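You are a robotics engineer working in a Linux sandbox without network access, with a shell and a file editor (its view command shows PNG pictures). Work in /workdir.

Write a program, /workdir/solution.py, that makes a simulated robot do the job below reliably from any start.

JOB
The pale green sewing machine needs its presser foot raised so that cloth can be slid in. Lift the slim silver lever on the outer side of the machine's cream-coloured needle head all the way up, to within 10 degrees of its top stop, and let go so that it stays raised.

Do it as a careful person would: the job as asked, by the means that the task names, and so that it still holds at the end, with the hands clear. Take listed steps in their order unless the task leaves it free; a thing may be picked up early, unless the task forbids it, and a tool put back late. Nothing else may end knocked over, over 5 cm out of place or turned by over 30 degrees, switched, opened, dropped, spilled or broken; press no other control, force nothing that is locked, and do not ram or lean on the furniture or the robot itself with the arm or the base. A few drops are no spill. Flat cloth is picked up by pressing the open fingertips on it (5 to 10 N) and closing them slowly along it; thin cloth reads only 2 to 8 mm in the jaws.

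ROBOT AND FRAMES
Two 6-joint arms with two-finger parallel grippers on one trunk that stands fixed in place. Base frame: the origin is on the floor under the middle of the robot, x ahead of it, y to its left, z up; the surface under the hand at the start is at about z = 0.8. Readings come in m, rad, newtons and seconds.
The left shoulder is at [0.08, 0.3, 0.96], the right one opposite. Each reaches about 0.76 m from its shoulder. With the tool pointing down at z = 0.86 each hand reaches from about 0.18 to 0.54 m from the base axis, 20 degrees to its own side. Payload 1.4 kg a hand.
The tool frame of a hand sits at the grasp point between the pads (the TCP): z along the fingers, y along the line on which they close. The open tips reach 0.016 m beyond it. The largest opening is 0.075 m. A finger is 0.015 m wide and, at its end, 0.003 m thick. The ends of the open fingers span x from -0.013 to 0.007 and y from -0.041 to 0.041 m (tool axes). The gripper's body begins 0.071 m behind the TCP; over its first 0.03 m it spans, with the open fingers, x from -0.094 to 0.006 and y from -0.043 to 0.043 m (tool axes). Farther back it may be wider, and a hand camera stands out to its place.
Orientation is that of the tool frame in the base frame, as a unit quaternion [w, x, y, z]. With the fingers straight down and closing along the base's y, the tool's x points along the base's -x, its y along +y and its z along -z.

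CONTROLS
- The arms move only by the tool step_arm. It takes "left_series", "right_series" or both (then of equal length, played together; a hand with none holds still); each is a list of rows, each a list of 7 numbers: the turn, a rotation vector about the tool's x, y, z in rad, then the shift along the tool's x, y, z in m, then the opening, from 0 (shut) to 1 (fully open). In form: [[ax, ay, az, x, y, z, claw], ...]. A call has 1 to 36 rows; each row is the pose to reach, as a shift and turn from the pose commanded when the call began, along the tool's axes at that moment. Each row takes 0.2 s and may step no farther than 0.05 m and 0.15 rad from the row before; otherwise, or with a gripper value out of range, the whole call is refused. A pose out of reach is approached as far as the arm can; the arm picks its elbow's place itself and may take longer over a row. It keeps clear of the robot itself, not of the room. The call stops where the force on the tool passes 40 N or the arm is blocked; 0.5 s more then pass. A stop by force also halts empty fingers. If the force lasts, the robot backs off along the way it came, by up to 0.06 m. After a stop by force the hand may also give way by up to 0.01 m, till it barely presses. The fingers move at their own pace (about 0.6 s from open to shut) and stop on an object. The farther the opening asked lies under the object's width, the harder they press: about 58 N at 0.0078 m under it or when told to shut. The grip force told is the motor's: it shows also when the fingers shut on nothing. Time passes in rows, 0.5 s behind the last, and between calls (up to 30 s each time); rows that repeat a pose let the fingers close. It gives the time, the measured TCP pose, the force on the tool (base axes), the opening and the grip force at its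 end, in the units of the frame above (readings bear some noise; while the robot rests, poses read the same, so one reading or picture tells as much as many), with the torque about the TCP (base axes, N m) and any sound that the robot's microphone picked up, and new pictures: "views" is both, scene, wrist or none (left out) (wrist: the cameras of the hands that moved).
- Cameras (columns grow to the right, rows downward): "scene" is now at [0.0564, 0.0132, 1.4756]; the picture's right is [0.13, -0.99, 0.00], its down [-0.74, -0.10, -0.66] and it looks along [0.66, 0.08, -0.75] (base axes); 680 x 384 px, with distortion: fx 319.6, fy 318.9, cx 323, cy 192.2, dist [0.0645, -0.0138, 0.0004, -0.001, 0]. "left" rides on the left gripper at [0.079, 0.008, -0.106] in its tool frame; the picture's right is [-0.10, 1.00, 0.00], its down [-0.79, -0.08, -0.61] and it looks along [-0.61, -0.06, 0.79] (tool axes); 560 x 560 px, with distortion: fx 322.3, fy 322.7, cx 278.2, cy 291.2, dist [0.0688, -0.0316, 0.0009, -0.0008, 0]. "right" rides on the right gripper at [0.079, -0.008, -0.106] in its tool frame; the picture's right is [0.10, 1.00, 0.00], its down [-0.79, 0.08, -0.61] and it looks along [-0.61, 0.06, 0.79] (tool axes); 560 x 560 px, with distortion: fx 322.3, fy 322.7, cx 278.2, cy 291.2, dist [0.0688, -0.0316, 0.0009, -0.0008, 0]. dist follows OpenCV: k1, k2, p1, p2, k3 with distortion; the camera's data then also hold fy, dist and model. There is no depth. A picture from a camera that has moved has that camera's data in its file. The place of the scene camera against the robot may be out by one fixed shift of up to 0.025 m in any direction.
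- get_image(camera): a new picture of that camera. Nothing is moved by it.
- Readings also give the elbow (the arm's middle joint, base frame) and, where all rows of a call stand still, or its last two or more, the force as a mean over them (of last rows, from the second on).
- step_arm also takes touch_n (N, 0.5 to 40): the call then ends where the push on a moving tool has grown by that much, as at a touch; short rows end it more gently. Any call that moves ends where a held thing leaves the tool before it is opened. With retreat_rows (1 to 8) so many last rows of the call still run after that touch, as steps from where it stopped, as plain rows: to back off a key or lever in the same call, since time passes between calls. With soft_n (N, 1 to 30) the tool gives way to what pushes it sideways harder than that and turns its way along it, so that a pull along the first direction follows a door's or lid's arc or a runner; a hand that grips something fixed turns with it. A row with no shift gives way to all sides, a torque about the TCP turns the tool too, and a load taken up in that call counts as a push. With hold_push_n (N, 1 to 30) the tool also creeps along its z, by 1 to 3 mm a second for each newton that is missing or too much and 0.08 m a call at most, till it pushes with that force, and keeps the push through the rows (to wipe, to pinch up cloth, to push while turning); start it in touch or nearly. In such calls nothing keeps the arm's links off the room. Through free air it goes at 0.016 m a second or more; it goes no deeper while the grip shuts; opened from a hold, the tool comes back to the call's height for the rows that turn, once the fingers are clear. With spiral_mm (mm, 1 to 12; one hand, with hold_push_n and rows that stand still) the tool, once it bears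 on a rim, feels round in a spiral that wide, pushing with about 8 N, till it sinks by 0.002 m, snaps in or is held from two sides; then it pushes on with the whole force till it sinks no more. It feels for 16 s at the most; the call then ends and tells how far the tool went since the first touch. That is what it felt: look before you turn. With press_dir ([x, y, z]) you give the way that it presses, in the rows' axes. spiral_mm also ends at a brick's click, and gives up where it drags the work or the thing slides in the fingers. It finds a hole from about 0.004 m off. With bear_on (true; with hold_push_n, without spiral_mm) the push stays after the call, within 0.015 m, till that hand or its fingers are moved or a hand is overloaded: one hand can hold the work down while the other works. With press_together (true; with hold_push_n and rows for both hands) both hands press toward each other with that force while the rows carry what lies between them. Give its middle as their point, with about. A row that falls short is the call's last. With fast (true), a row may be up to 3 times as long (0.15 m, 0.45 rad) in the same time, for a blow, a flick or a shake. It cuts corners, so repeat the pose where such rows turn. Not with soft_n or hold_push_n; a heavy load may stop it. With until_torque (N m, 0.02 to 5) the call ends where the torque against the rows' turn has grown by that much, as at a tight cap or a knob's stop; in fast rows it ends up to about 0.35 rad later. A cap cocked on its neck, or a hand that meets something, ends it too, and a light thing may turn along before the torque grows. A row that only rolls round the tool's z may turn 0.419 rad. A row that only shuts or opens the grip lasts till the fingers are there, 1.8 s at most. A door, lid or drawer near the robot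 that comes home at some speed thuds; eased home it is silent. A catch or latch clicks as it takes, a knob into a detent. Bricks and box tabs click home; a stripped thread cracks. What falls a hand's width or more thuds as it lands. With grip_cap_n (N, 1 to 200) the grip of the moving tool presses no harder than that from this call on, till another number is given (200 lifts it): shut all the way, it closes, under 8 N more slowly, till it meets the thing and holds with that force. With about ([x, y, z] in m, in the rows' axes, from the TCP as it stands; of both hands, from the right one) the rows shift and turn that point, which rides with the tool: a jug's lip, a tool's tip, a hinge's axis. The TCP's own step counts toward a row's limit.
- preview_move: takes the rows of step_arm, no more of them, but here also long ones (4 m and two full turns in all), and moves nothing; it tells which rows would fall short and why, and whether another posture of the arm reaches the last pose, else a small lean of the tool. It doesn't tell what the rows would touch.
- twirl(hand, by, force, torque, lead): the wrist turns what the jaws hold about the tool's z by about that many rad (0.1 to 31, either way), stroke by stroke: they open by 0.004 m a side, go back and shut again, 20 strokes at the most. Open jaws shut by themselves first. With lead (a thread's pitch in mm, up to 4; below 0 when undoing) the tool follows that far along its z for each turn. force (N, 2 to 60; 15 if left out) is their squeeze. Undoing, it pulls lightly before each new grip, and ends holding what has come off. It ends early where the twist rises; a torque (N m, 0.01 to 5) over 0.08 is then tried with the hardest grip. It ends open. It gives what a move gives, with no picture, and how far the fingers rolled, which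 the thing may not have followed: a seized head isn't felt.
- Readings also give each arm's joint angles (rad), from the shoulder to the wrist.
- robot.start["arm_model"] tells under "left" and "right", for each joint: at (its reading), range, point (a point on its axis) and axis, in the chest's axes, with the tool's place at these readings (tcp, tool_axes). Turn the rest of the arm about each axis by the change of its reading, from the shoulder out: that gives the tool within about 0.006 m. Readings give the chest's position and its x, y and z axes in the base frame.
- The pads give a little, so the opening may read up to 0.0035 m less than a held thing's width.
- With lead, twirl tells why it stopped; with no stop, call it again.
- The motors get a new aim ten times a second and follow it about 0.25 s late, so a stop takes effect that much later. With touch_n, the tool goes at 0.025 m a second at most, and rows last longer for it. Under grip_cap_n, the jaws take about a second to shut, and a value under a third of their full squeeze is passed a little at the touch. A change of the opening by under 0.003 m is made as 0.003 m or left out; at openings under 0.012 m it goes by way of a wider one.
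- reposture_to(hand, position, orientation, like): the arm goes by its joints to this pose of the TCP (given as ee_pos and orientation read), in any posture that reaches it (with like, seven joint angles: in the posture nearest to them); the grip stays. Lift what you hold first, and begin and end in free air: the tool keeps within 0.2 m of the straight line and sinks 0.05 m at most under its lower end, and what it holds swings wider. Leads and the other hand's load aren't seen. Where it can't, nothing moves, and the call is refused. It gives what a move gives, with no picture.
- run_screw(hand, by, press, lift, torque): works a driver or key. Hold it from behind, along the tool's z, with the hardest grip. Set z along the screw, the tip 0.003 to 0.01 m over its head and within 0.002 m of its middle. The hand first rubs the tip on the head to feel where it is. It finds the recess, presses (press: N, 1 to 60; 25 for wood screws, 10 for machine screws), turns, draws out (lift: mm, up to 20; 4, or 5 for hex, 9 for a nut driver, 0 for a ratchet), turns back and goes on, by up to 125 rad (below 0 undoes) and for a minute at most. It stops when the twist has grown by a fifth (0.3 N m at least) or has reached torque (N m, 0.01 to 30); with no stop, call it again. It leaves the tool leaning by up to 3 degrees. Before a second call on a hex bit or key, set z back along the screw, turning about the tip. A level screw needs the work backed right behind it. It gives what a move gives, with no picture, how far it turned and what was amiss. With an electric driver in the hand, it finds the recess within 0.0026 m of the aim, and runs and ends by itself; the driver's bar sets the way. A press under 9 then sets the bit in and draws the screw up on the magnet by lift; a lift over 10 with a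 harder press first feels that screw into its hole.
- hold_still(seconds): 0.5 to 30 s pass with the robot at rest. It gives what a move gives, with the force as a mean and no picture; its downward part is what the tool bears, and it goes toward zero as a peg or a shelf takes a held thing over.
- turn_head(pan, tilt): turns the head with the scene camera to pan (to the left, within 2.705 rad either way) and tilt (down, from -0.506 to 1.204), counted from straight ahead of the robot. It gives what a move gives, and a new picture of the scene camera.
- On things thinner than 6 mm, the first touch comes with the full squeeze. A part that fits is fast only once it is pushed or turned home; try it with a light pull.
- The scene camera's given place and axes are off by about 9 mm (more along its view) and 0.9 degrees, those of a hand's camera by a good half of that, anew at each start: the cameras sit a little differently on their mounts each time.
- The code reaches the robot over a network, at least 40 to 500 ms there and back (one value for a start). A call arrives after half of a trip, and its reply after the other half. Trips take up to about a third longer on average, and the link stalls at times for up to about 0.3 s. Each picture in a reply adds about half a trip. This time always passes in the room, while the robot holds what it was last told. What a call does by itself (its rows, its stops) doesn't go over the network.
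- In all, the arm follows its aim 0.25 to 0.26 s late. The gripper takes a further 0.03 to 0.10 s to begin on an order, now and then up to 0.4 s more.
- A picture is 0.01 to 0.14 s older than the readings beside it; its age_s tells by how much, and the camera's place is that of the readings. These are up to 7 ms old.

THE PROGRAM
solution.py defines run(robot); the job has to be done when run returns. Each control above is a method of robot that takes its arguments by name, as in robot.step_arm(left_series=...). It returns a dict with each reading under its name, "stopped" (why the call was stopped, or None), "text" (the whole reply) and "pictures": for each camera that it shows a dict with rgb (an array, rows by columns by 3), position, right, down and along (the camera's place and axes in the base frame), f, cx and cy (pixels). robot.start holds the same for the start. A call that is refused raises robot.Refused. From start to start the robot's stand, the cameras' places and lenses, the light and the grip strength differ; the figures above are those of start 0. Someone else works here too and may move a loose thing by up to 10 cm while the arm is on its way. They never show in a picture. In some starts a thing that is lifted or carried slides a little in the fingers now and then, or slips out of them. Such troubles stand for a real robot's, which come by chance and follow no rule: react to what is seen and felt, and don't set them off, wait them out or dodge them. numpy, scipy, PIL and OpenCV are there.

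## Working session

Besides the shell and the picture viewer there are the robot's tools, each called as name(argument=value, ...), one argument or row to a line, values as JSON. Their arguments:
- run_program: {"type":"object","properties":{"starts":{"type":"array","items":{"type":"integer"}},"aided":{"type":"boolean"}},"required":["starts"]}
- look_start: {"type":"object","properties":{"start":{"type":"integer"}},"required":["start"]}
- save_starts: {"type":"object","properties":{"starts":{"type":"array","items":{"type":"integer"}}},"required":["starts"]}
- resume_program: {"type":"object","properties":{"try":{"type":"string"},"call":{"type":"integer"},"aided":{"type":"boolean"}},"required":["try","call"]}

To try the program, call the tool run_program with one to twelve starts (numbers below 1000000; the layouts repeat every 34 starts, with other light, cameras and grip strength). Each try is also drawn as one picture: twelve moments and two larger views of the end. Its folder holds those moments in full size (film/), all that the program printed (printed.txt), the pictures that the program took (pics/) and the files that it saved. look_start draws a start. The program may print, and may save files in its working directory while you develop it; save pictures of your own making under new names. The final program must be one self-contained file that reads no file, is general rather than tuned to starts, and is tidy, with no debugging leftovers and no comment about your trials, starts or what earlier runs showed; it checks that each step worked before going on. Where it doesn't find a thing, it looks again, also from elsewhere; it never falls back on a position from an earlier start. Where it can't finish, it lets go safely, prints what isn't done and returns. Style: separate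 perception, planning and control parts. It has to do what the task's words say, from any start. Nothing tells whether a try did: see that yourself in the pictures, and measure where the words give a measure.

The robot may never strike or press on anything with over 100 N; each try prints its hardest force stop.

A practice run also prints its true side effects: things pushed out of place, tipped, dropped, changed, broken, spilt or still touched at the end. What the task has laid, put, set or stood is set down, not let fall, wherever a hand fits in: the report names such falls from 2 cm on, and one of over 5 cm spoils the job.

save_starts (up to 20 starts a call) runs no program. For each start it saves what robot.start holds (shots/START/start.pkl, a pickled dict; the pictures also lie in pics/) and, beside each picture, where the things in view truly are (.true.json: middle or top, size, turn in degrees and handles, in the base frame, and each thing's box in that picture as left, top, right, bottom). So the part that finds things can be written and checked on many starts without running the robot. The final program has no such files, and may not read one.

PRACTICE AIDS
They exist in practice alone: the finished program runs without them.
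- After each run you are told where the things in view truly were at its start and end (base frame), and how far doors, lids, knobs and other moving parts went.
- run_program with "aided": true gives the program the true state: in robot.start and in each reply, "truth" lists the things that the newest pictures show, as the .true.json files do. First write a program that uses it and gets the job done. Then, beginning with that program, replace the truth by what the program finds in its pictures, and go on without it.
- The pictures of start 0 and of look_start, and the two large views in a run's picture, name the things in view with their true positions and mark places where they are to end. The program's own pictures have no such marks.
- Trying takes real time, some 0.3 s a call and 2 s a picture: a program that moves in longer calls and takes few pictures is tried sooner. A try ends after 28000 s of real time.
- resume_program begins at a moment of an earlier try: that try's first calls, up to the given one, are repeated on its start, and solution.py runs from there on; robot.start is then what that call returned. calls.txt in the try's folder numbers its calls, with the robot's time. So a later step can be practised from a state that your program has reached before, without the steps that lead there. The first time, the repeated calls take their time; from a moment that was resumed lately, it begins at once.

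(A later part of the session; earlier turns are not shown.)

View /workdir/pics/m0.png

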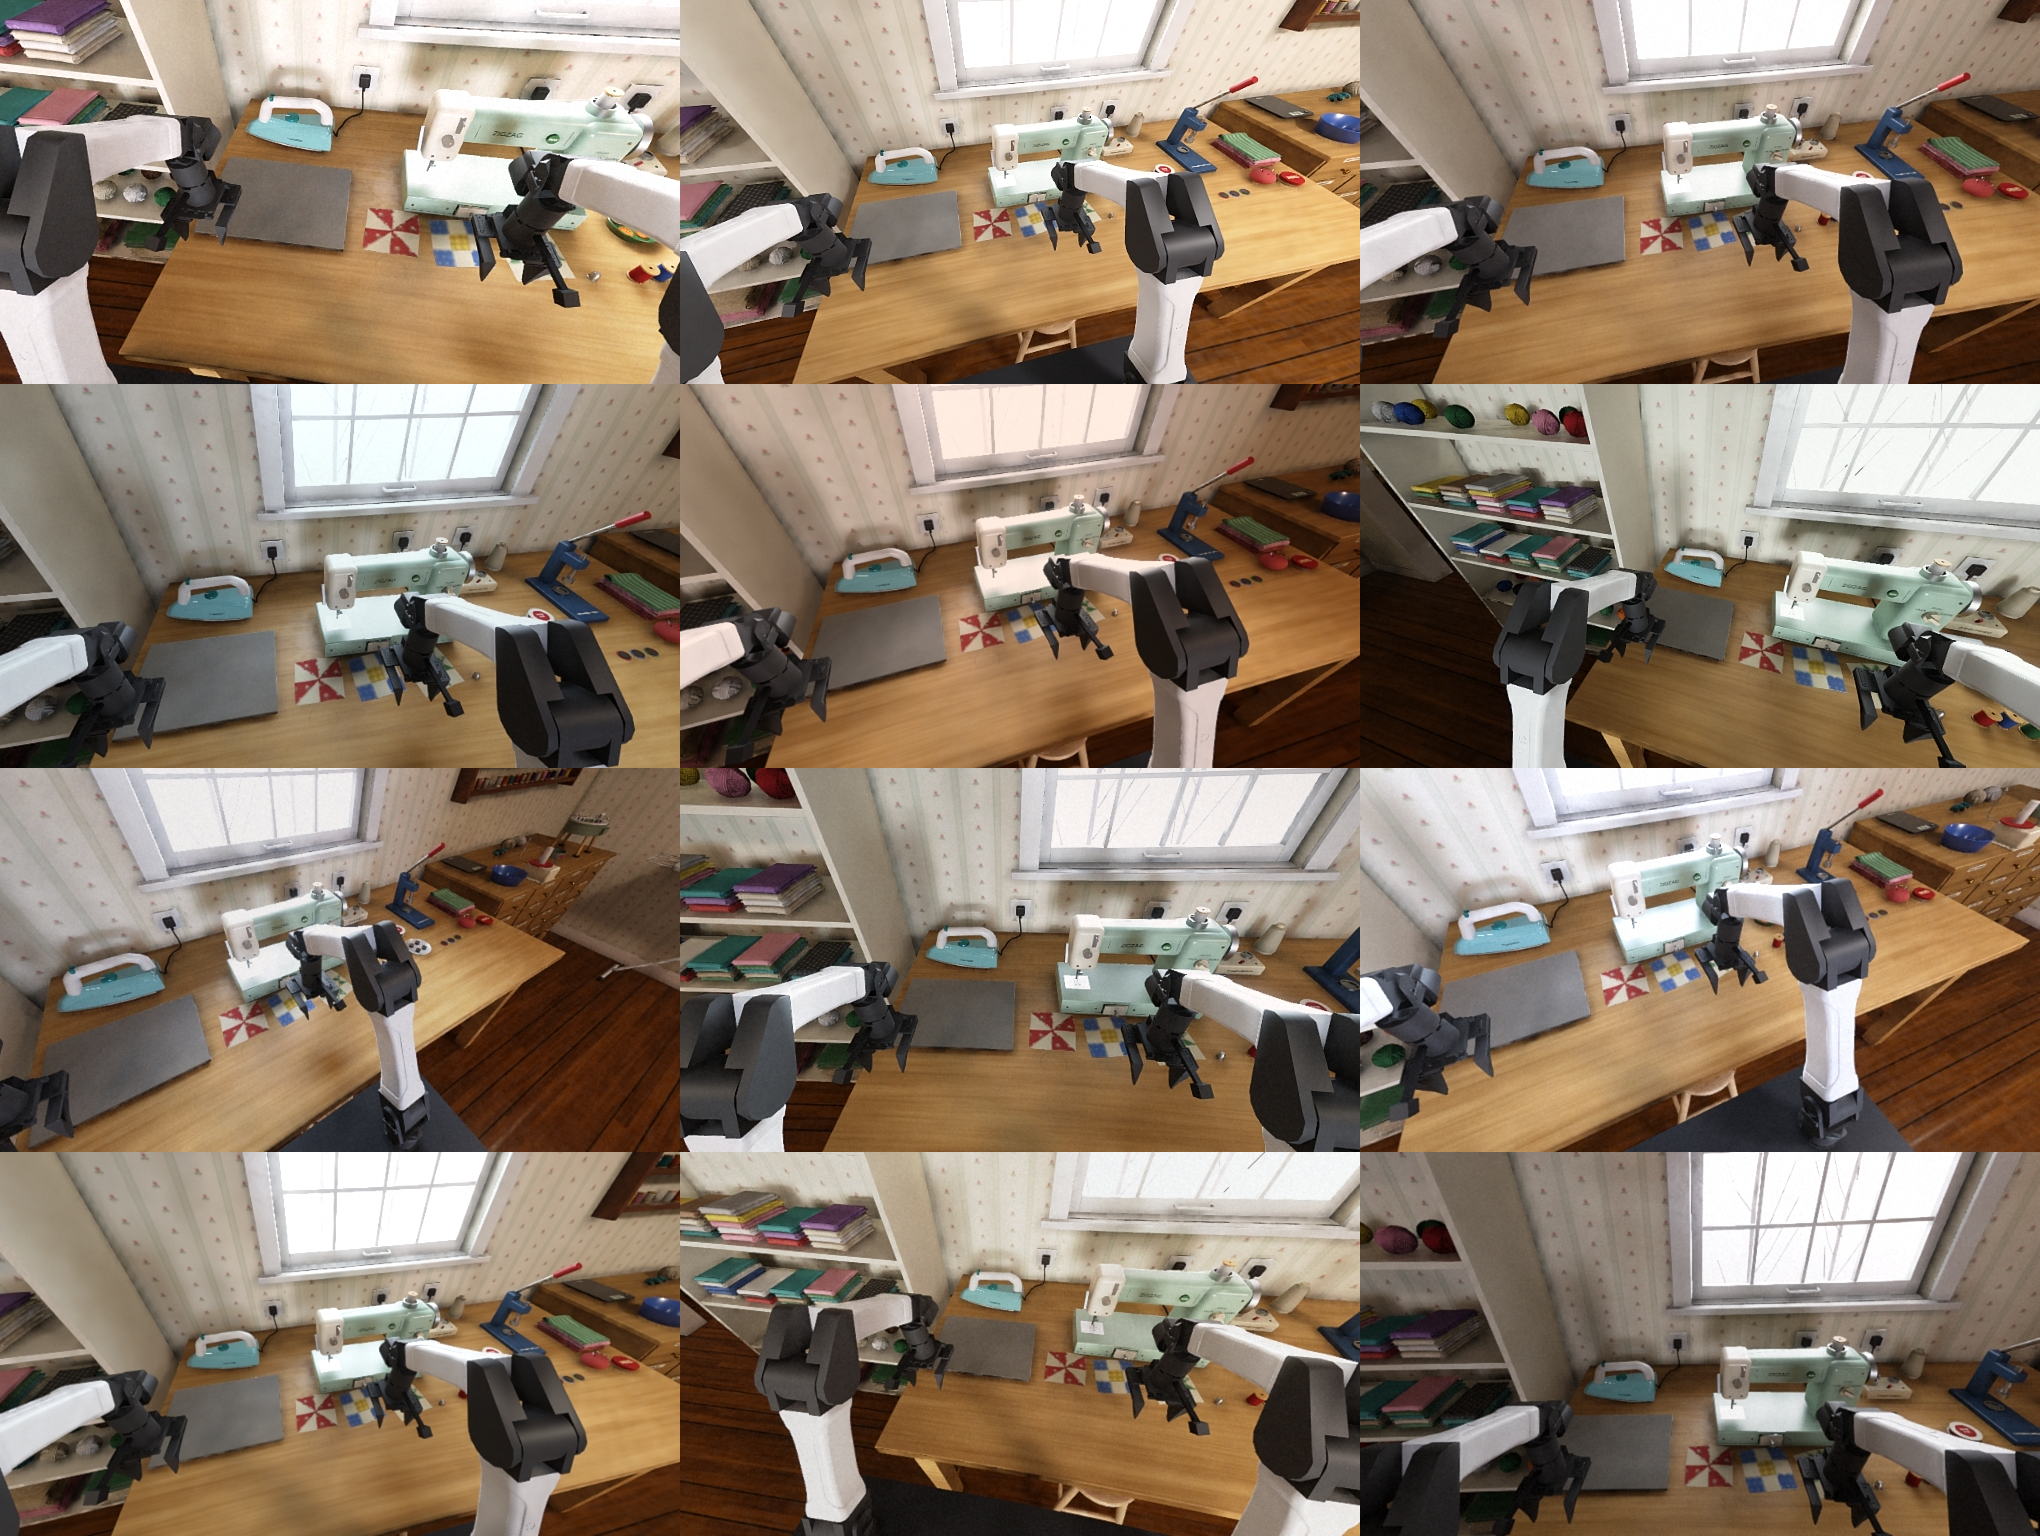

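View /workdir/pics/m1.png

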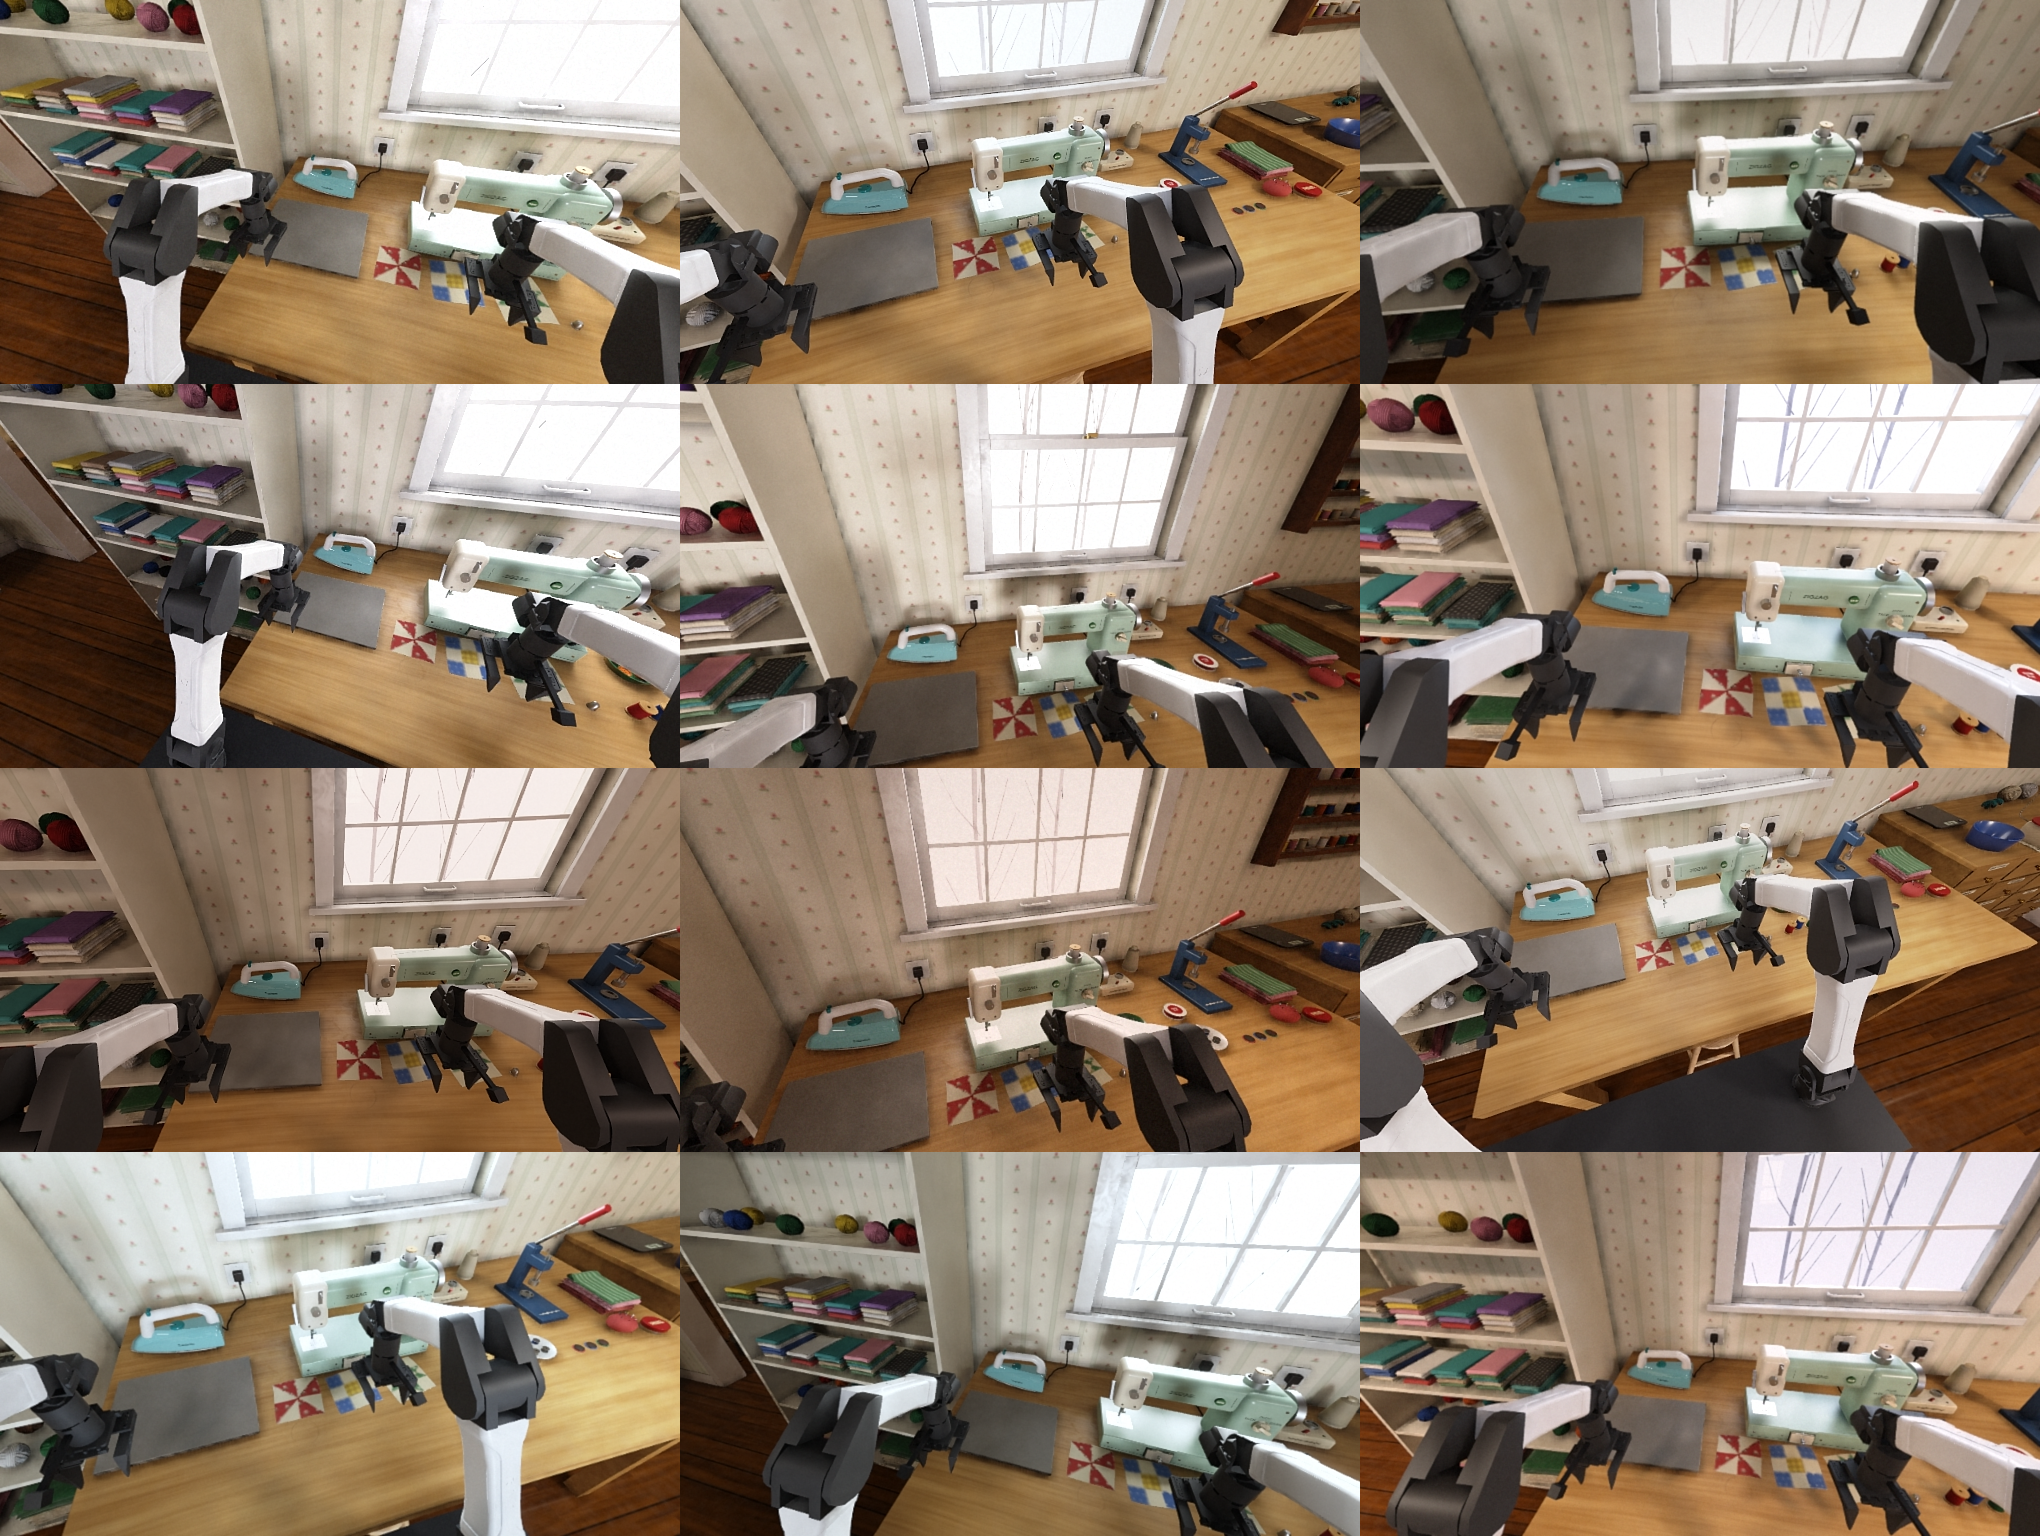

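View /workdir/pics/m2.png

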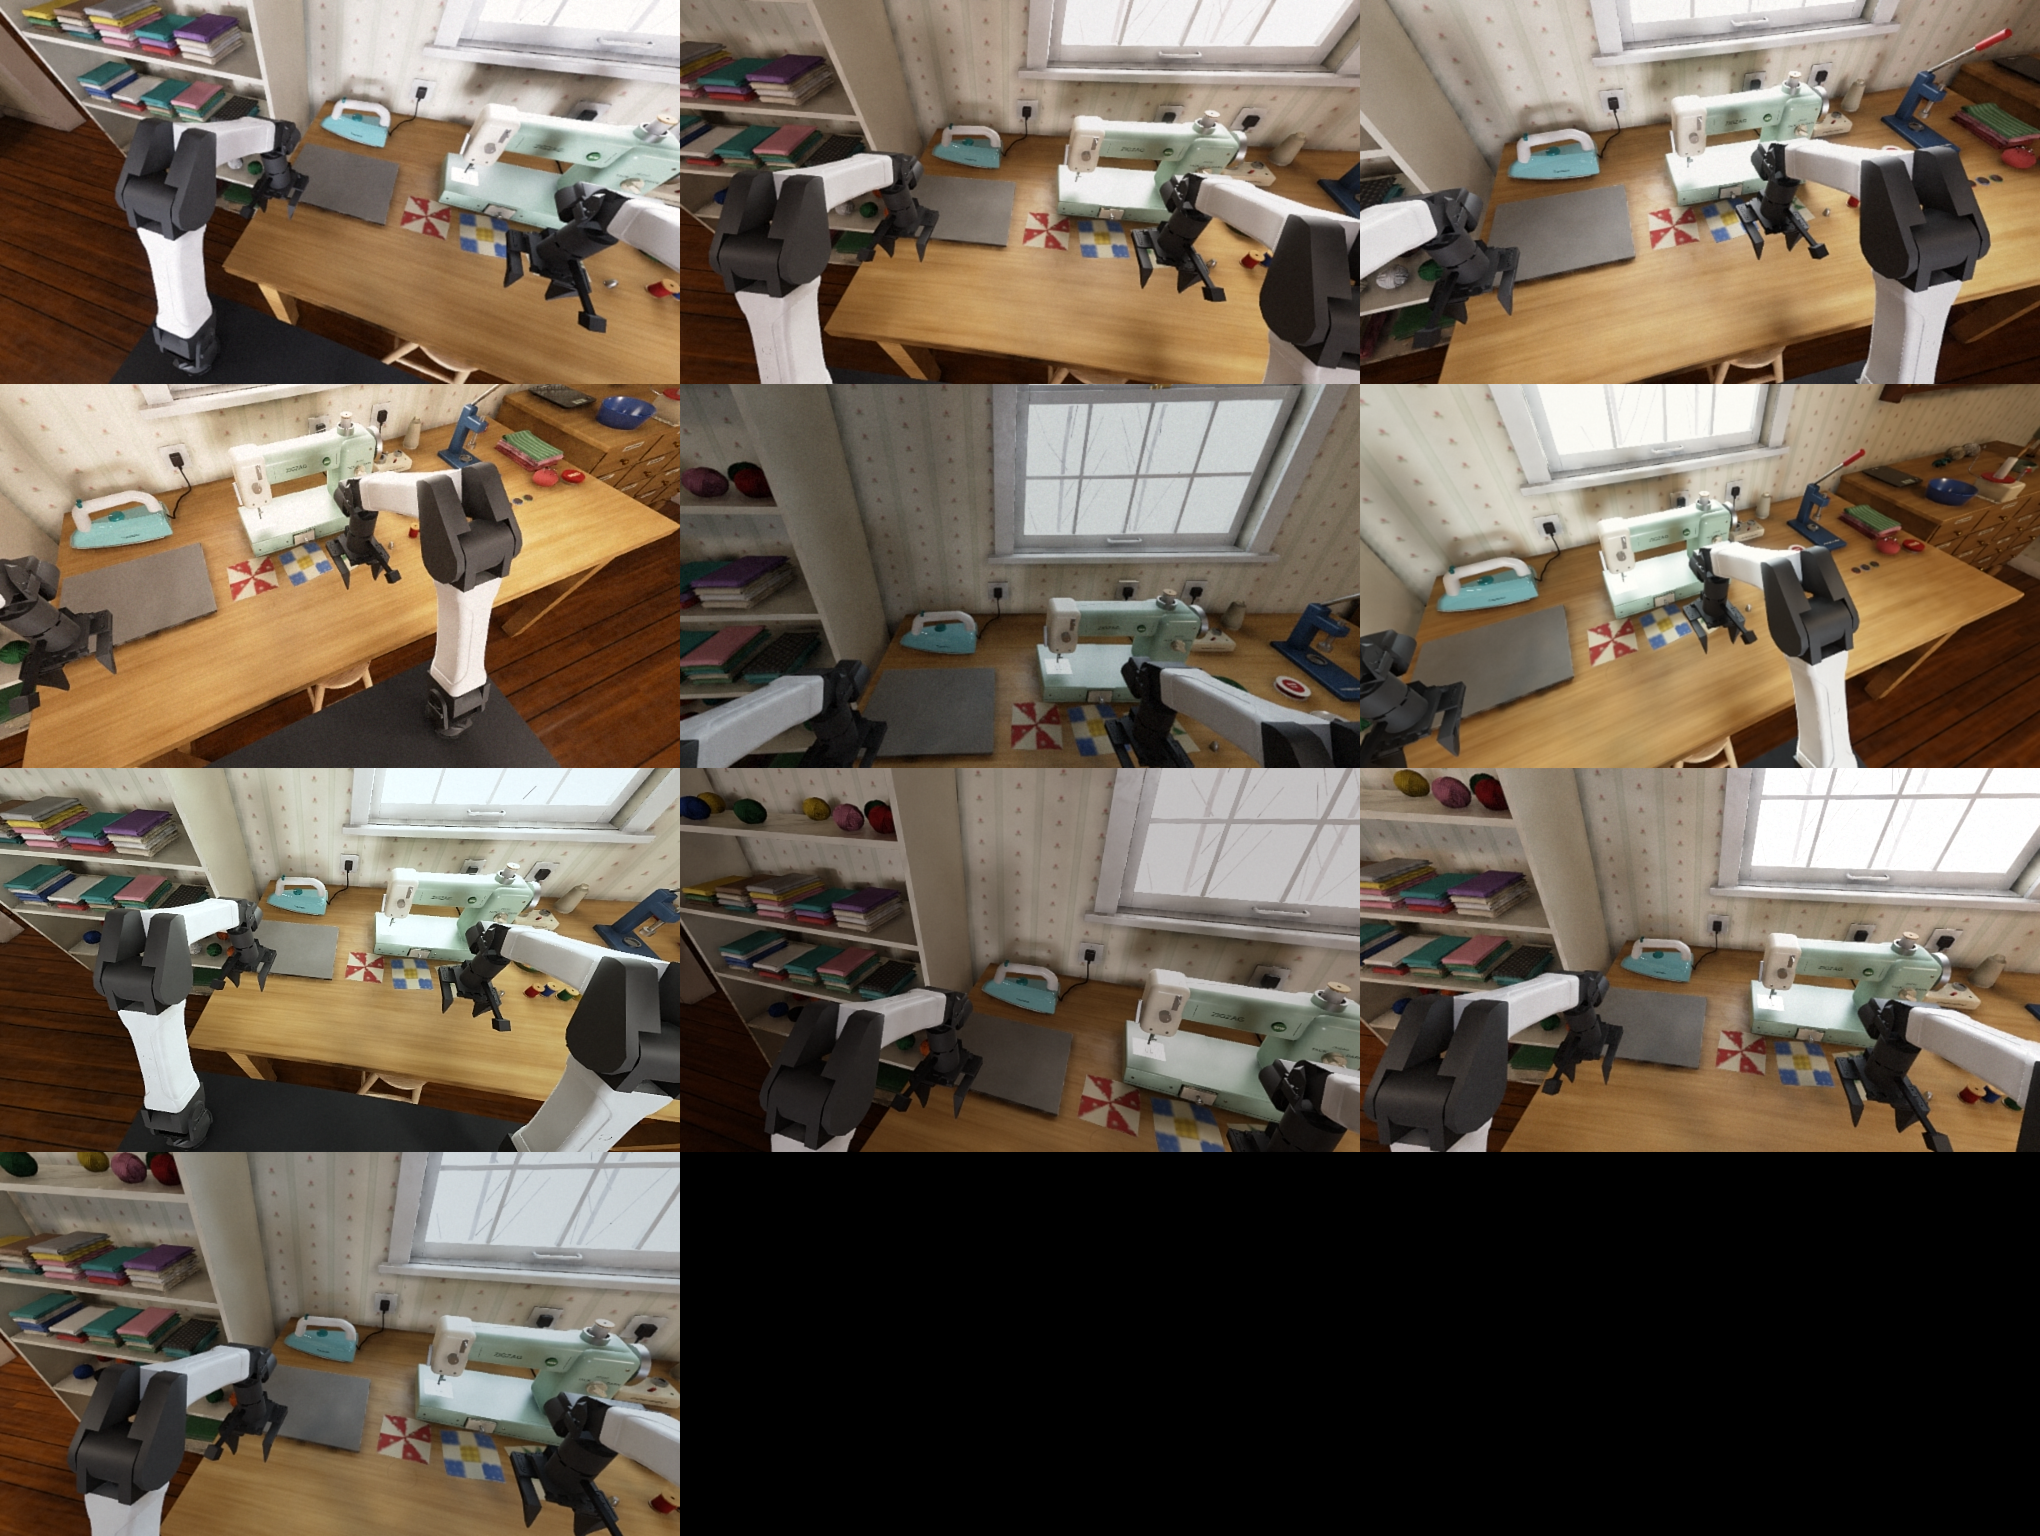

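```bash
cd /workdir; ls
```

```text
pics
shots
start0
tb.py
```

```bash
cd /workdir; python -c "
from PIL import Image
import json
W=Image.new('RGB',(1800,1200))
for i,s in enumerate([0,15,24,31,27,17]):
    t=json.load(open(f'shots/{s}/pics/000_scene.true.json'))['things']
    b=[x for x in t if x['name']=='presser foot lever'][0]['box']
    cx,cy=(b[0]+b[2])//2+20,(b[1]+b[3])//2+10
    W.paste(Image.open(f'shots/{s}/pics/000_scene.png').crop((cx-60,cy-60,cx+60,cy+60)).resize((600,600),Image.LANCZOS),(600*(i%3),600*(i//3)))
W.save('pics/z.png')
"
python -c "
import pickle
for s in range(34):
    d=pickle.load(open(f'/workdir/shots/{s}/start.pkl','rb'))
    p=d['pictures']['scene'];l=d['pictures']['left']
    print(s,p['position'],p['f'],p['cx'],p['cy'],p['rgb'].shape,p['model'],l['f'],l['cx'],l['cy'],l['position']-d['left_ee_pos'],l['along'])
"
```

```text
0 [0.0564 0.0132 1.4756] 319.6 323.0 192.2 (384, 680, 3) radial 322.3 278.2 291.2 [-0.08    0.0076  0.1065] [ 0.6083 -0.0575 -0.7916]
1 [ 0.0575 -0.0228  1.4795] 236.3 323.0 192.2 (384, 680, 3) radial 322.3 278.2 291.2 [-0.0801  0.0091  0.1062] [ 0.61   -0.0693 -0.7893]
2 [ 0.0629 -0.0196  1.4862] 264.3 323.0 192.2 (384, 680, 3) radial 322.3 278.2 291.2 [-0.0796  0.0074  0.107 ] [ 0.607  -0.0527 -0.7929]
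3 [ 0.0694 -0.019   1.4979] 286.5 323.0 192.2 (384, 680, 3) radial 322.3 278.2 291.2 [-0.0777  0.0096  0.1036] [ 0.6073 -0.0743 -0.7909]
4 [ 0.0629 -0.0292  1.4899] 269.0 323.0 192.2 (384, 680, 3) radial 322.3 278.2 291.2 [-0.0797  0.0073  0.1065] [ 0.6068 -0.054  -0.7931]
5 [0.0643 0.0341 1.4949] 236.6 323.0 192.2 (384, 680, 3) radial 322.3 278.2 291.2 [-0.0804  0.0072  0.1063] [ 0.6122 -0.0562 -0.7887]
6 [ 0.0486 -0.0575  1.4865] 249.8 323.0 192.2 (384, 680, 3) radial 322.3 278.2 291.2 [-0.0806  0.009   0.1062] [ 0.613  -0.065  -0.7873]
7 [0.0681 0.0082 1.4929] 287.8 323.0 192.2 (384, 680, 3) radial 322.3 278.2 291.2 [-0.0803  0.0088  0.1063] [ 0.6094 -0.0678 -0.7899]
8 [ 0.0511 -0.0402  1.4782] 276.0 323.0 192.2 (384, 680, 3) radial 322.3 278.2 291.2 [-0.0799  0.0082  0.1069] [ 0.6083 -0.0623 -0.7912]
9 [ 0.0654 -0.0234  1.4918] 231.1 323.0 192.2 (384, 680, 3) radial 322.3 278.2 291.2 [-0.0803  0.0079  0.1064] [ 0.6106 -0.0608 -0.7895]
10 [0.0567 0.0166 1.4767] 247.1 323.0 192.2 (384, 680, 3) radial 322.3 278.2 291.2 [-0.0803  0.0094  0.1066] [ 0.611  -0.0705 -0.7885]
11 [0.0762 0.0018 1.5101] 282.7 323.0 192.2 (384, 680, 3) radial 322.3 278.2 291.2 [-0.0803  0.0094  0.1061] [ 0.6116 -0.0714 -0.7879]
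12 [0.0623 0.0278 1.4882] 251.1 323.0 192.2 (384, 680, 3) radial 322.3 278.2 291.2 [-0.0806  0.0077  0.1064] [ 0.6119 -0.0601 -0.7887]
13 [ 0.0647 -0.0306  1.4936] 280.3 323.0 192.2 (384, 680, 3) radial 322.3 278.2 291.2 [-0.0783  0.0079  0.1076] [ 0.5986 -0.0608 -0.7988]
14 [ 0.0681 -0.0101  1.4931] 316.4 323.0 192.2 (384, 680, 3) radial 322.3 278.2 291.2 [-0.0798  0.0086  0.1063] [ 0.6088 -0.0662 -0.7906]
15 [0.0601 0.0351 1.4882] 235.1 323.0 192.2 (384, 680, 3) radial 322.3 278.2 291.2 [-0.0805  0.0096  0.106 ] [ 0.6126 -0.0688 -0.7874]
16 [ 0.079  -0.0171  1.5229] 242.0 323.0 192.2 (384, 680, 3) radial 322.3 278.2 291.2 [-0.0801  0.0076  0.1066] [ 0.6108 -0.0563 -0.7897]
17 [0.0727 0.0115 1.5027] 307.2 323.0 192.2 (384, 680, 3) radial 322.3 278.2 291.2 [-0.08    0.0085  0.1066] [ 0.6086 -0.0615 -0.7911]
18 [ 0.072  -0.0065  1.5003] 257.1 323.0 192.2 (384, 680, 3) radial 322.3 278.2 291.2 [-0.0798  0.008   0.1067] [ 0.6071 -0.0603 -0.7923]
19 [ 0.0711 -0.0347  1.51  ] 291.2 323.0 192.2 (384, 680, 3) radial 322.3 278.2 291.2 [-0.0783  0.0073  0.1083] [ 0.5955 -0.0553 -0.8014]
20 [ 0.0454 -0.0276  1.4665] 230.1 323.0 192.2 (384, 680, 3) radial 322.3 278.2 291.2 [-0.0801  0.008   0.1065] [ 0.6095 -0.0609 -0.7904]
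21 [ 0.0592 -0.0285  1.4839] 293.3 323.0 192.2 (384, 680, 3) radial 322.3 278.2 291.2 [-0.0807  0.0075  0.1064] [ 0.6147 -0.0583 -0.7867]
22 [0.0715 0.034  1.5103] 247.6 323.0 192.2 (384, 680, 3) radial 322.3 278.2 291.2 [-0.0787  0.0076  0.1077] [ 0.6005 -0.0559 -0.7977]
23 [0.0747 0.0191 1.5101] 257.2 323.0 192.2 (384, 680, 3) radial 322.3 278.2 291.2 [-0.0794  0.0085  0.1069] [ 0.6046 -0.0629 -0.794 ]
24 [0.0484 0.0328 1.4715] 254.9 323.0 192.2 (384, 680, 3) radial 322.3 278.2 291.2 [-0.0799  0.0079  0.1069] [ 0.6104 -0.0587 -0.7899]
25 [0.062  0.0137 1.4835] 277.6 323.0 192.2 (384, 680, 3) radial 322.3 278.2 291.2 [-0.0812  0.0096  0.1058] [ 0.6176 -0.0718 -0.7832]
26 [ 0.0588 -0.0242  1.4816] 311.0 323.0 192.2 (384, 680, 3) radial 322.3 278.2 291.2 [-0.0805  0.0096  0.1061] [ 0.611  -0.0718 -0.7883]
27 [ 0.0435 -0.0384  1.4685] 287.4 323.0 192.2 (384, 680, 3) radial 322.3 278.2 291.2 [-0.0804  0.0079  0.1064] [ 0.6114 -0.0598 -0.7891]
28 [ 7.9100e-02 -6.0000e-04  1.5189e+00] 279.8 323.0 192.2 (384, 680, 3) radial 322.3 278.2 291.2 [-0.0793  0.0091  0.1071] [ 0.6031 -0.0685 -0.7948]
29 [ 0.0555 -0.0436  1.486 ] 275.8 323.0 192.2 (384, 680, 3) radial 322.3 278.2 291.2 [-0.08    0.0079  0.1066] [ 0.6101 -0.0601 -0.7901]
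30 [0.0531 0.0145 1.4718] 231.0 323.0 192.2 (384, 680, 3) radial 322.3 278.2 291.2 [-0.0805  0.008   0.1064] [ 0.6116 -0.0583 -0.7891]
31 [0.0701 0.0374 1.5095] 308.2 323.0 192.2 (384, 680, 3) radial 322.3 278.2 291.2 [-0.0806  0.0096  0.106 ] [ 0.6141 -0.0714 -0.786 ]
32 [0.0696 0.0181 1.498 ] 282.4 323.0 192.2 (384, 680, 3) radial 322.3 278.2 291.2 [-0.0802  0.0081  0.1065] [ 0.6084 -0.0622 -0.7912]
33 [0.0653 0.0291 1.4941] 289.0 323.0 192.2 (384, 680, 3) radial 322.3 278.2 291.2 [-0.0811  0.008   0.1059] [ 0.6154 -0.0593 -0.7859]
```

View /workdir/pics/z.png

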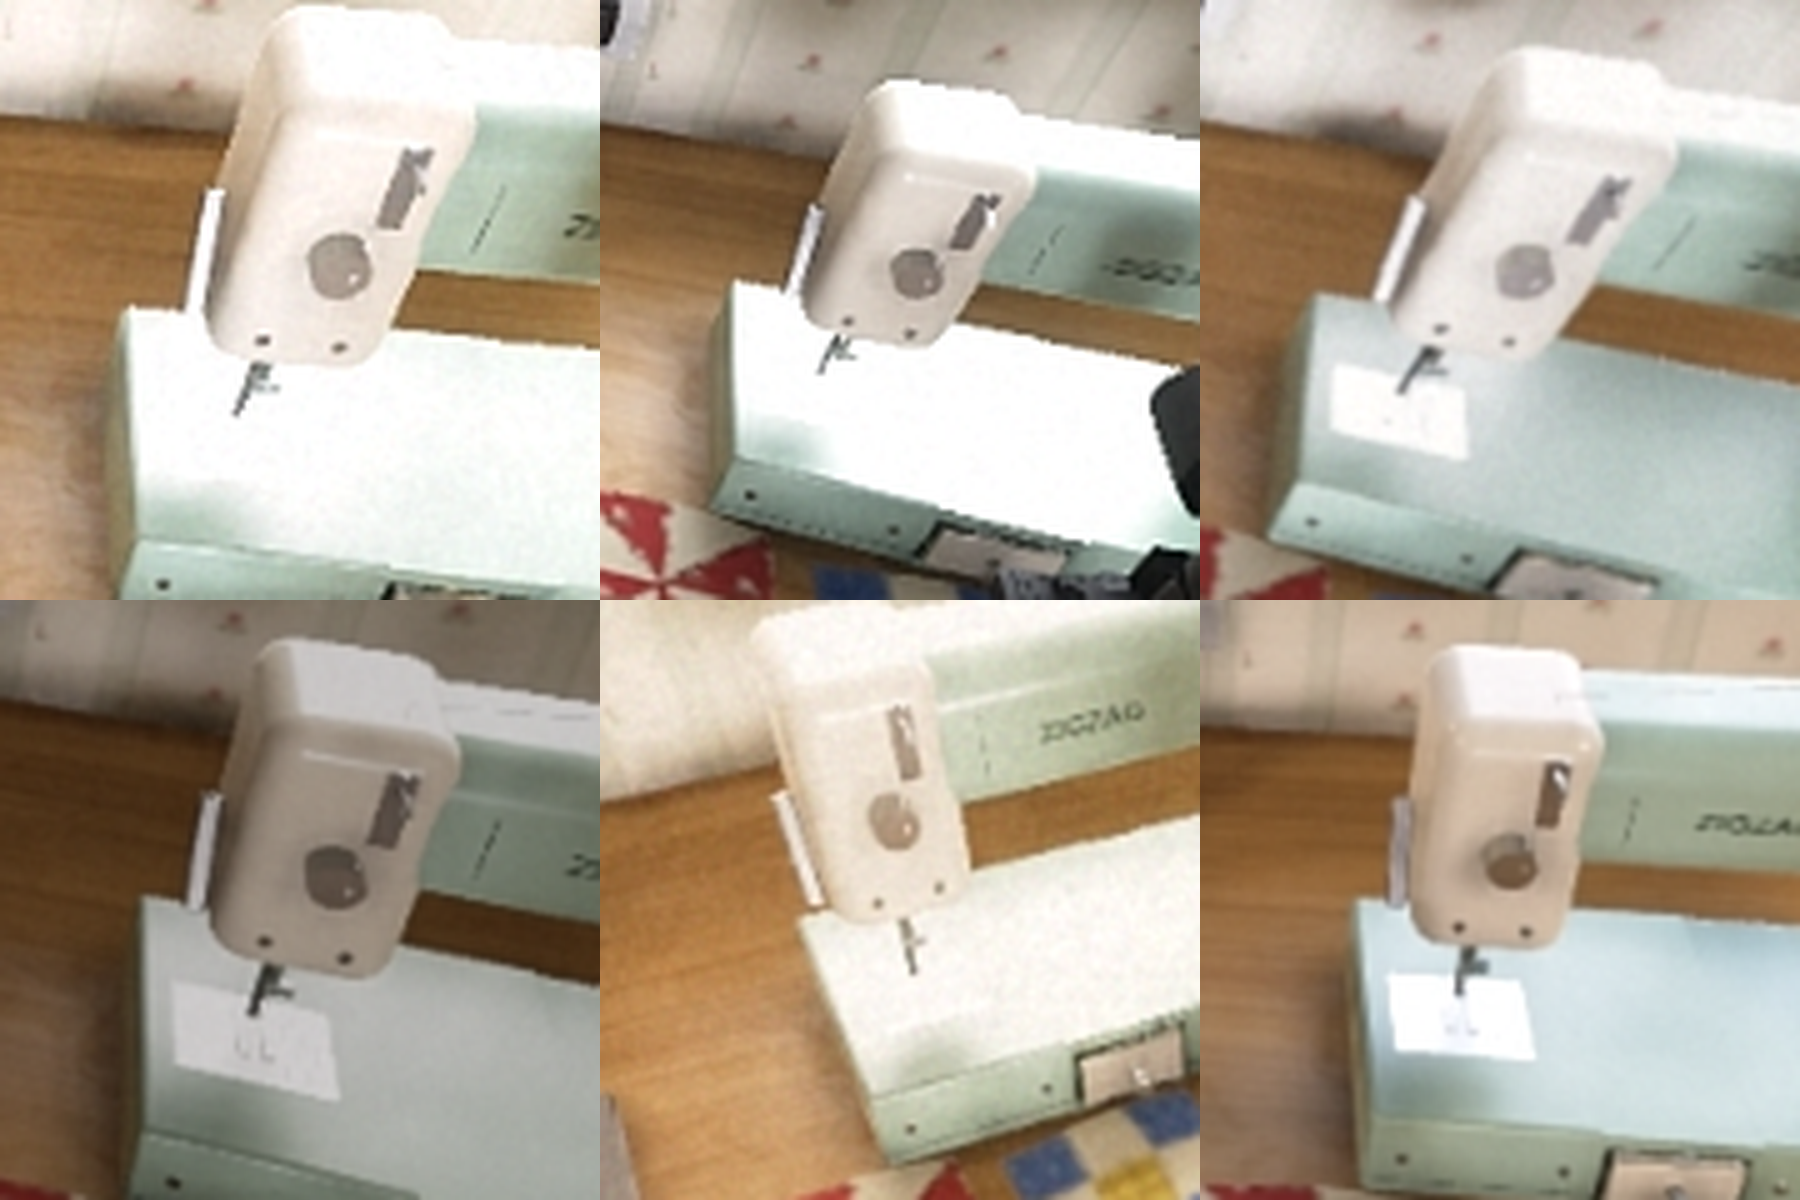

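```bash
cd /workdir; mkdir -p dev; cat > dev/kin.py <<'E'
import numpy as np, pickle
from scipy.spatial.transform import Rotation as Rot
from scipy.optimize import least_squares
d=pickle.load(open('/workdir/shots/0/start.pkl','rb'))
AM=d['arm_model']; CH=np.array([0,0,0.9601])
def fk(hand,q,allp=False):
    m=AM[hand]; R=np.eye(3); t=np.zeros(3); pts=[]
    for i in range(7):
        a=np.array(m['axis'][i]); p=np.array(m['point'][i])
        pts.append(R@p+t+CH)
        if np.linalg.norm(a)<.5: continue
        Ri=Rot.from_rotvec(a/np.linalg.norm(a)*(q[i]-m['at'][i])).as_matrix()
        t=t+R@(p-Ri@p); R=R@Ri
    T=R@np.array(m['tool_axes']).T
    if allp: return R@np.array(m['tcp'])+t+CH,T,pts
    return R@np.array(m['tcp'])+t+CH,T
def ik(hand,p,R,q0=None):
    m=AM[hand]; idx=[0,1,3,4,5,6]
    lo=np.array(m['range'])[idx,0]; hi=np.array(m['range'])[idx,1]
    best=None
    for s in ([q0] if q0 is not None else [m['at'],[0,1,0,1,-.5,1.57,0],[0,.6,0,1.6,-.6,1.57,1.5],[0,.6,0,1.6,-.6,1.57,-1.5]]):
        def f(x):
            q=np.zeros(7); q[idx]=x
            pp,RR=fk(hand,q)
            return np.r_[pp-p,0.2*Rot.from_matrix(RR@R.T).as_rotvec()]
        r=least_squares(f,np.clip(np.array(s,float)[idx],lo+1e-3,hi-1e-3),bounds=(lo,hi))
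        if best is None or r.cost<best.cost-1e-9: best=r
    q=np.zeros(7); q[idx]=best.x
    return q,np.sqrt(2*best.cost)
def ori(yaw,pitch,roll):
    # tool z: yaw to the left of +x, pitch down; roll 0: tool x down
    base=np.array([[0,0,-1],[0,1,0],[1,0,0]],float).T
    return Rot.from_euler('ZY',[yaw,pitch],degrees=True).as_matrix()@base@Rot.from_euler('z',roll,degrees=True).as_matrix()
if __name__=='__main__':
    np.set_printoptions(precision=2,suppress=True)
    print(ori(0,90,0))
    for hand in ['right','left']:
      for yaw in [0,-15,-30,-45,-60]:
        for pitch in [0,20]:
          for roll in [0,90,-90]:
            o=[]
            for P in [(0.675,-.135,.95),(0.725,-.135,.95),(0.725,-.085,.95),(0.70,-.135,1.0)]:
                q,e=ik(hand,np.array(P),ori(yaw,pitch,roll)); o.append(e*1000)
                if P==(0.725,-.135,.95): qq=q
            print(hand,yaw,pitch,roll,np.round(o),qq)
E
python dev/kin.py
```

```text
[[-1.  0.  0.]
 [ 0.  1.  0.]
 [-0.  0. -1.]]
right 0 0 0 [0. 0. 0. 0.] [ 0.32  0.93  0.    1.39 -0.75  1.89 -0.  ]
right 0 0 90 [0. 0. 0. 0.] [ 0.24  0.99  0.    1.49 -0.9   1.81  1.57]
right 0 0 -90 [0. 0. 0. 0.] [ 0.4   1.08  0.    1.29 -0.8   1.97 -1.57]
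right 0 20 0 [0. 0. 0. 0.] [ 0.31  0.93  0.    1.05 -0.05  1.86  0.11]
right 0 20 90 [0. 0. 0. 0.] [ 0.23  0.87  0.    1.34 -0.28  1.79  1.65]
right 0 20 -90 [0. 0. 0. 0.] [ 0.39  0.98  0.    1.12 -0.16  1.94 -1.43]
right -15 0 0 [0. 0. 0. 0.] [ 0.39  1.01  0.    1.24 -0.68  2.22  0.  ]
right -15 0 90 [0. 0. 0. 0.] [ 0.32  1.01  0.    1.44 -0.88  2.16  1.57]
right -15 0 -90 [0. 0. 0. 0.] [ 0.45  1.22  0.    1.   -0.65  2.28 -1.57]
right -15 20 0 [0. 0. 0. 0.] [0.36 1.03 0.   0.85 0.11 2.15 0.24]
right -15 20 90 [0. 0. 0. 0.] [ 0.31  0.89  0.    1.29 -0.2   2.11  1.79]
right -15 20 -90 [0. 0. 6. 0.] [ 0.44  1.17  0.    0.74  0.11  2.22 -1.29]
right -30 0 0 [0. 0. 0. 0.] [ 0.44  1.16  0.    0.95 -0.53  2.54  0.  ]
right -30 0 90 [0. 0. 0. 0.] [ 0.4   1.08  0.    1.28 -0.8   2.49  1.57]
right -30 0 -90 [ 0.  3. 22.  0.] [ 0.48  1.59  0.    0.24 -0.26  2.57 -1.57]
right -30 20 0 [ 0.  5. 20.  1.] [0.41 1.33 0.   0.24 0.52 2.42 0.41]
right -30 20 90 [0. 0. 0. 0.] [0.38 0.98 0.   1.08 0.04 2.4  1.98]
right -30 20 -90 [ 0. 19. 36. 12.] [ 0.47  1.43  0.    0.24  0.4   2.44 -1.16]
right -45 0 0 [ 0.  5. 24.  0.] [ 0.48  1.51  0.    0.24 -0.19  2.82 -0.01]
right -45 0 90 [0. 0. 0. 0.] [ 0.45  1.23  0.    0.99 -0.64  2.81  1.57]
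right -45 0 -90 [ 3. 36. 56. 21.] [ 0.49  1.59  0.    0.24 -0.25  2.73 -1.56]
right -45 20 0 [ 8. 32. 48. 28.] [0.43 1.35 0.   0.24 0.55 2.61 0.56]
right -45 20 90 [28. 24. 32. 26.] [0.42 1.12 0.   0.86 0.18 2.64 2.06]
right -45 20 -90 [26. 52. 69. 44.] [ 0.48  1.44  0.    0.24  0.4   2.6  -1.08]
right -60 0 0 [ 7. 38. 56. 24.] [ 0.49  1.52  0.    0.24 -0.24  2.99 -0.02]
right -60 0 90 [ 7.  4. 23.  3.] [ 0.48  1.59  0.    0.24 -0.24  3.09  1.58]
right -60 0 -90 [38. 71. 90. 55.] [ 0.5   1.59  0.    0.24 -0.24  2.88 -1.56]
right -60 20 0 [43. 63. 79. 60.] [0.45 1.37 0.   0.24 0.58 2.77 0.69]
right -60 20 90 [59. 55. 63. 57.] [0.45 1.33 0.   0.54 0.24 2.89 2.06]
right -60 20 -90 [ 63.  86. 104.  79.] [ 0.48  1.46  0.    0.24  0.38  2.74 -1.01]
left 0 0 0 [13. 46. 18. 33.] [ 0.7   1.53  0.    0.24 -0.24  2.17 -0.  ]
left 0 0 90 [37. 67. 40. 53.] [ 0.74  1.59  0.    0.24 -0.25  2.13 -1.57]
left 0 0 -90 [ 0. 22.  0.  5.] [ 0.66  1.59  0.    0.24 -0.26  2.19  1.57]
left 0 20 0 [39. 68. 44. 61.] [0.68 1.43 0.   0.24 0.13 2.11 0.18]
left 0 20 90 [49. 78. 51. 68.] [ 0.73  1.49  0.    0.24  0.11  2.08 -1.4 ]
left 0 20 -90 [ 5. 37. 12. 27.] [0.64 1.46 0.   0.24 0.2  2.13 1.78]
left -15 0 0 [ 0. 27.  0. 14.] [ 0.65  1.52  0.    0.24 -0.22  1.92 -0.  ]
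left -15 0 90 [ 9. 42. 13. 26.] [ 0.7   1.59  0.    0.24 -0.25  1.92 -1.57]
left -15 0 -90 [ 0. 13.  0.  0.] [ 0.59  1.59  0.    0.24 -0.26  1.9   1.57]
left -15 20 0 [23. 54. 31. 46.] [0.64 1.42 0.   0.24 0.13 1.88 0.1 ]
left -15 20 90 [23. 54. 28. 44.] [ 0.7   1.48  0.    0.24  0.12  1.88 -1.47]
left -15 20 -90 [ 0. 28.  5. 18.] [0.59 1.46 0.   0.24 0.17 1.87 1.68]
left -30 0 0 [ 0. 19.  0.  4.] [ 0.59  1.52  0.    0.24 -0.21  1.63 -0.  ]
left -30 0 90 [ 0. 22.  0.  5.] [ 0.66  1.59  0.    0.24 -0.26  1.67 -1.57]
left -30 0 -90 [ 0. 17.  0.  0.] [ 0.53  1.59  0.    0.24 -0.26  1.59  1.57]
left -30 20 0 [15. 48. 26. 40.] [0.59 1.42 0.   0.24 0.13 1.63 0.02]
left -30 20 90 [ 3. 36. 11. 26.] [ 0.65  1.47  0.    0.24  0.14  1.65 -1.55]
left -30 20 -90 [ 0. 32. 11. 20.] [0.53 1.47 0.   0.24 0.15 1.6  1.58]
left -45 0 0 [ 0. 22.  0.  7.] [ 0.53  1.52  0.    0.24 -0.22  1.34  0.  ]
left -45 0 90 [ 0. 13.  0.  0.] [ 0.59  1.59  0.    0.24 -0.26  1.37 -1.57]
left -45 0 -90 [ 0. 32. 13. 13.] [ 0.47  1.59  0.    0.24 -0.25  1.32  1.57]
left -45 20 0 [16. 50. 31. 42.] [ 0.54  1.42  0.    0.24  0.13  1.37 -0.07]
left -45 20 90 [ 0. 28.  5. 17.] [ 0.6   1.46  0.    0.24  0.16  1.38 -1.64]
left -45 20 -90 [ 8. 45. 28. 33.] [0.48 1.47 0.   0.24 0.13 1.36 1.5 ]
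left -60 0 0 [ 0. 37. 18. 21.] [ 0.48  1.53  0.    0.24 -0.23  1.07  0.  ]
left -60 0 90 [ 0. 17.  0.  0.] [ 0.53  1.59  0.    0.24 -0.26  1.07 -1.57]
left -60 0 -90 [17. 56. 39. 37.] [ 0.43  1.59  0.    0.24 -0.25  1.1   1.57]
left -60 20 0 [27. 61. 44. 52.] [ 0.5   1.42  0.    0.24  0.13  1.13 -0.15]
left -60 20 90 [ 0. 32. 12. 20.] [ 0.54  1.46  0.    0.24  0.19  1.12 -1.74]
left -60 20 -90 [31. 67. 51. 54.] [0.44 1.48 0.   0.24 0.12 1.14 1.43]
```

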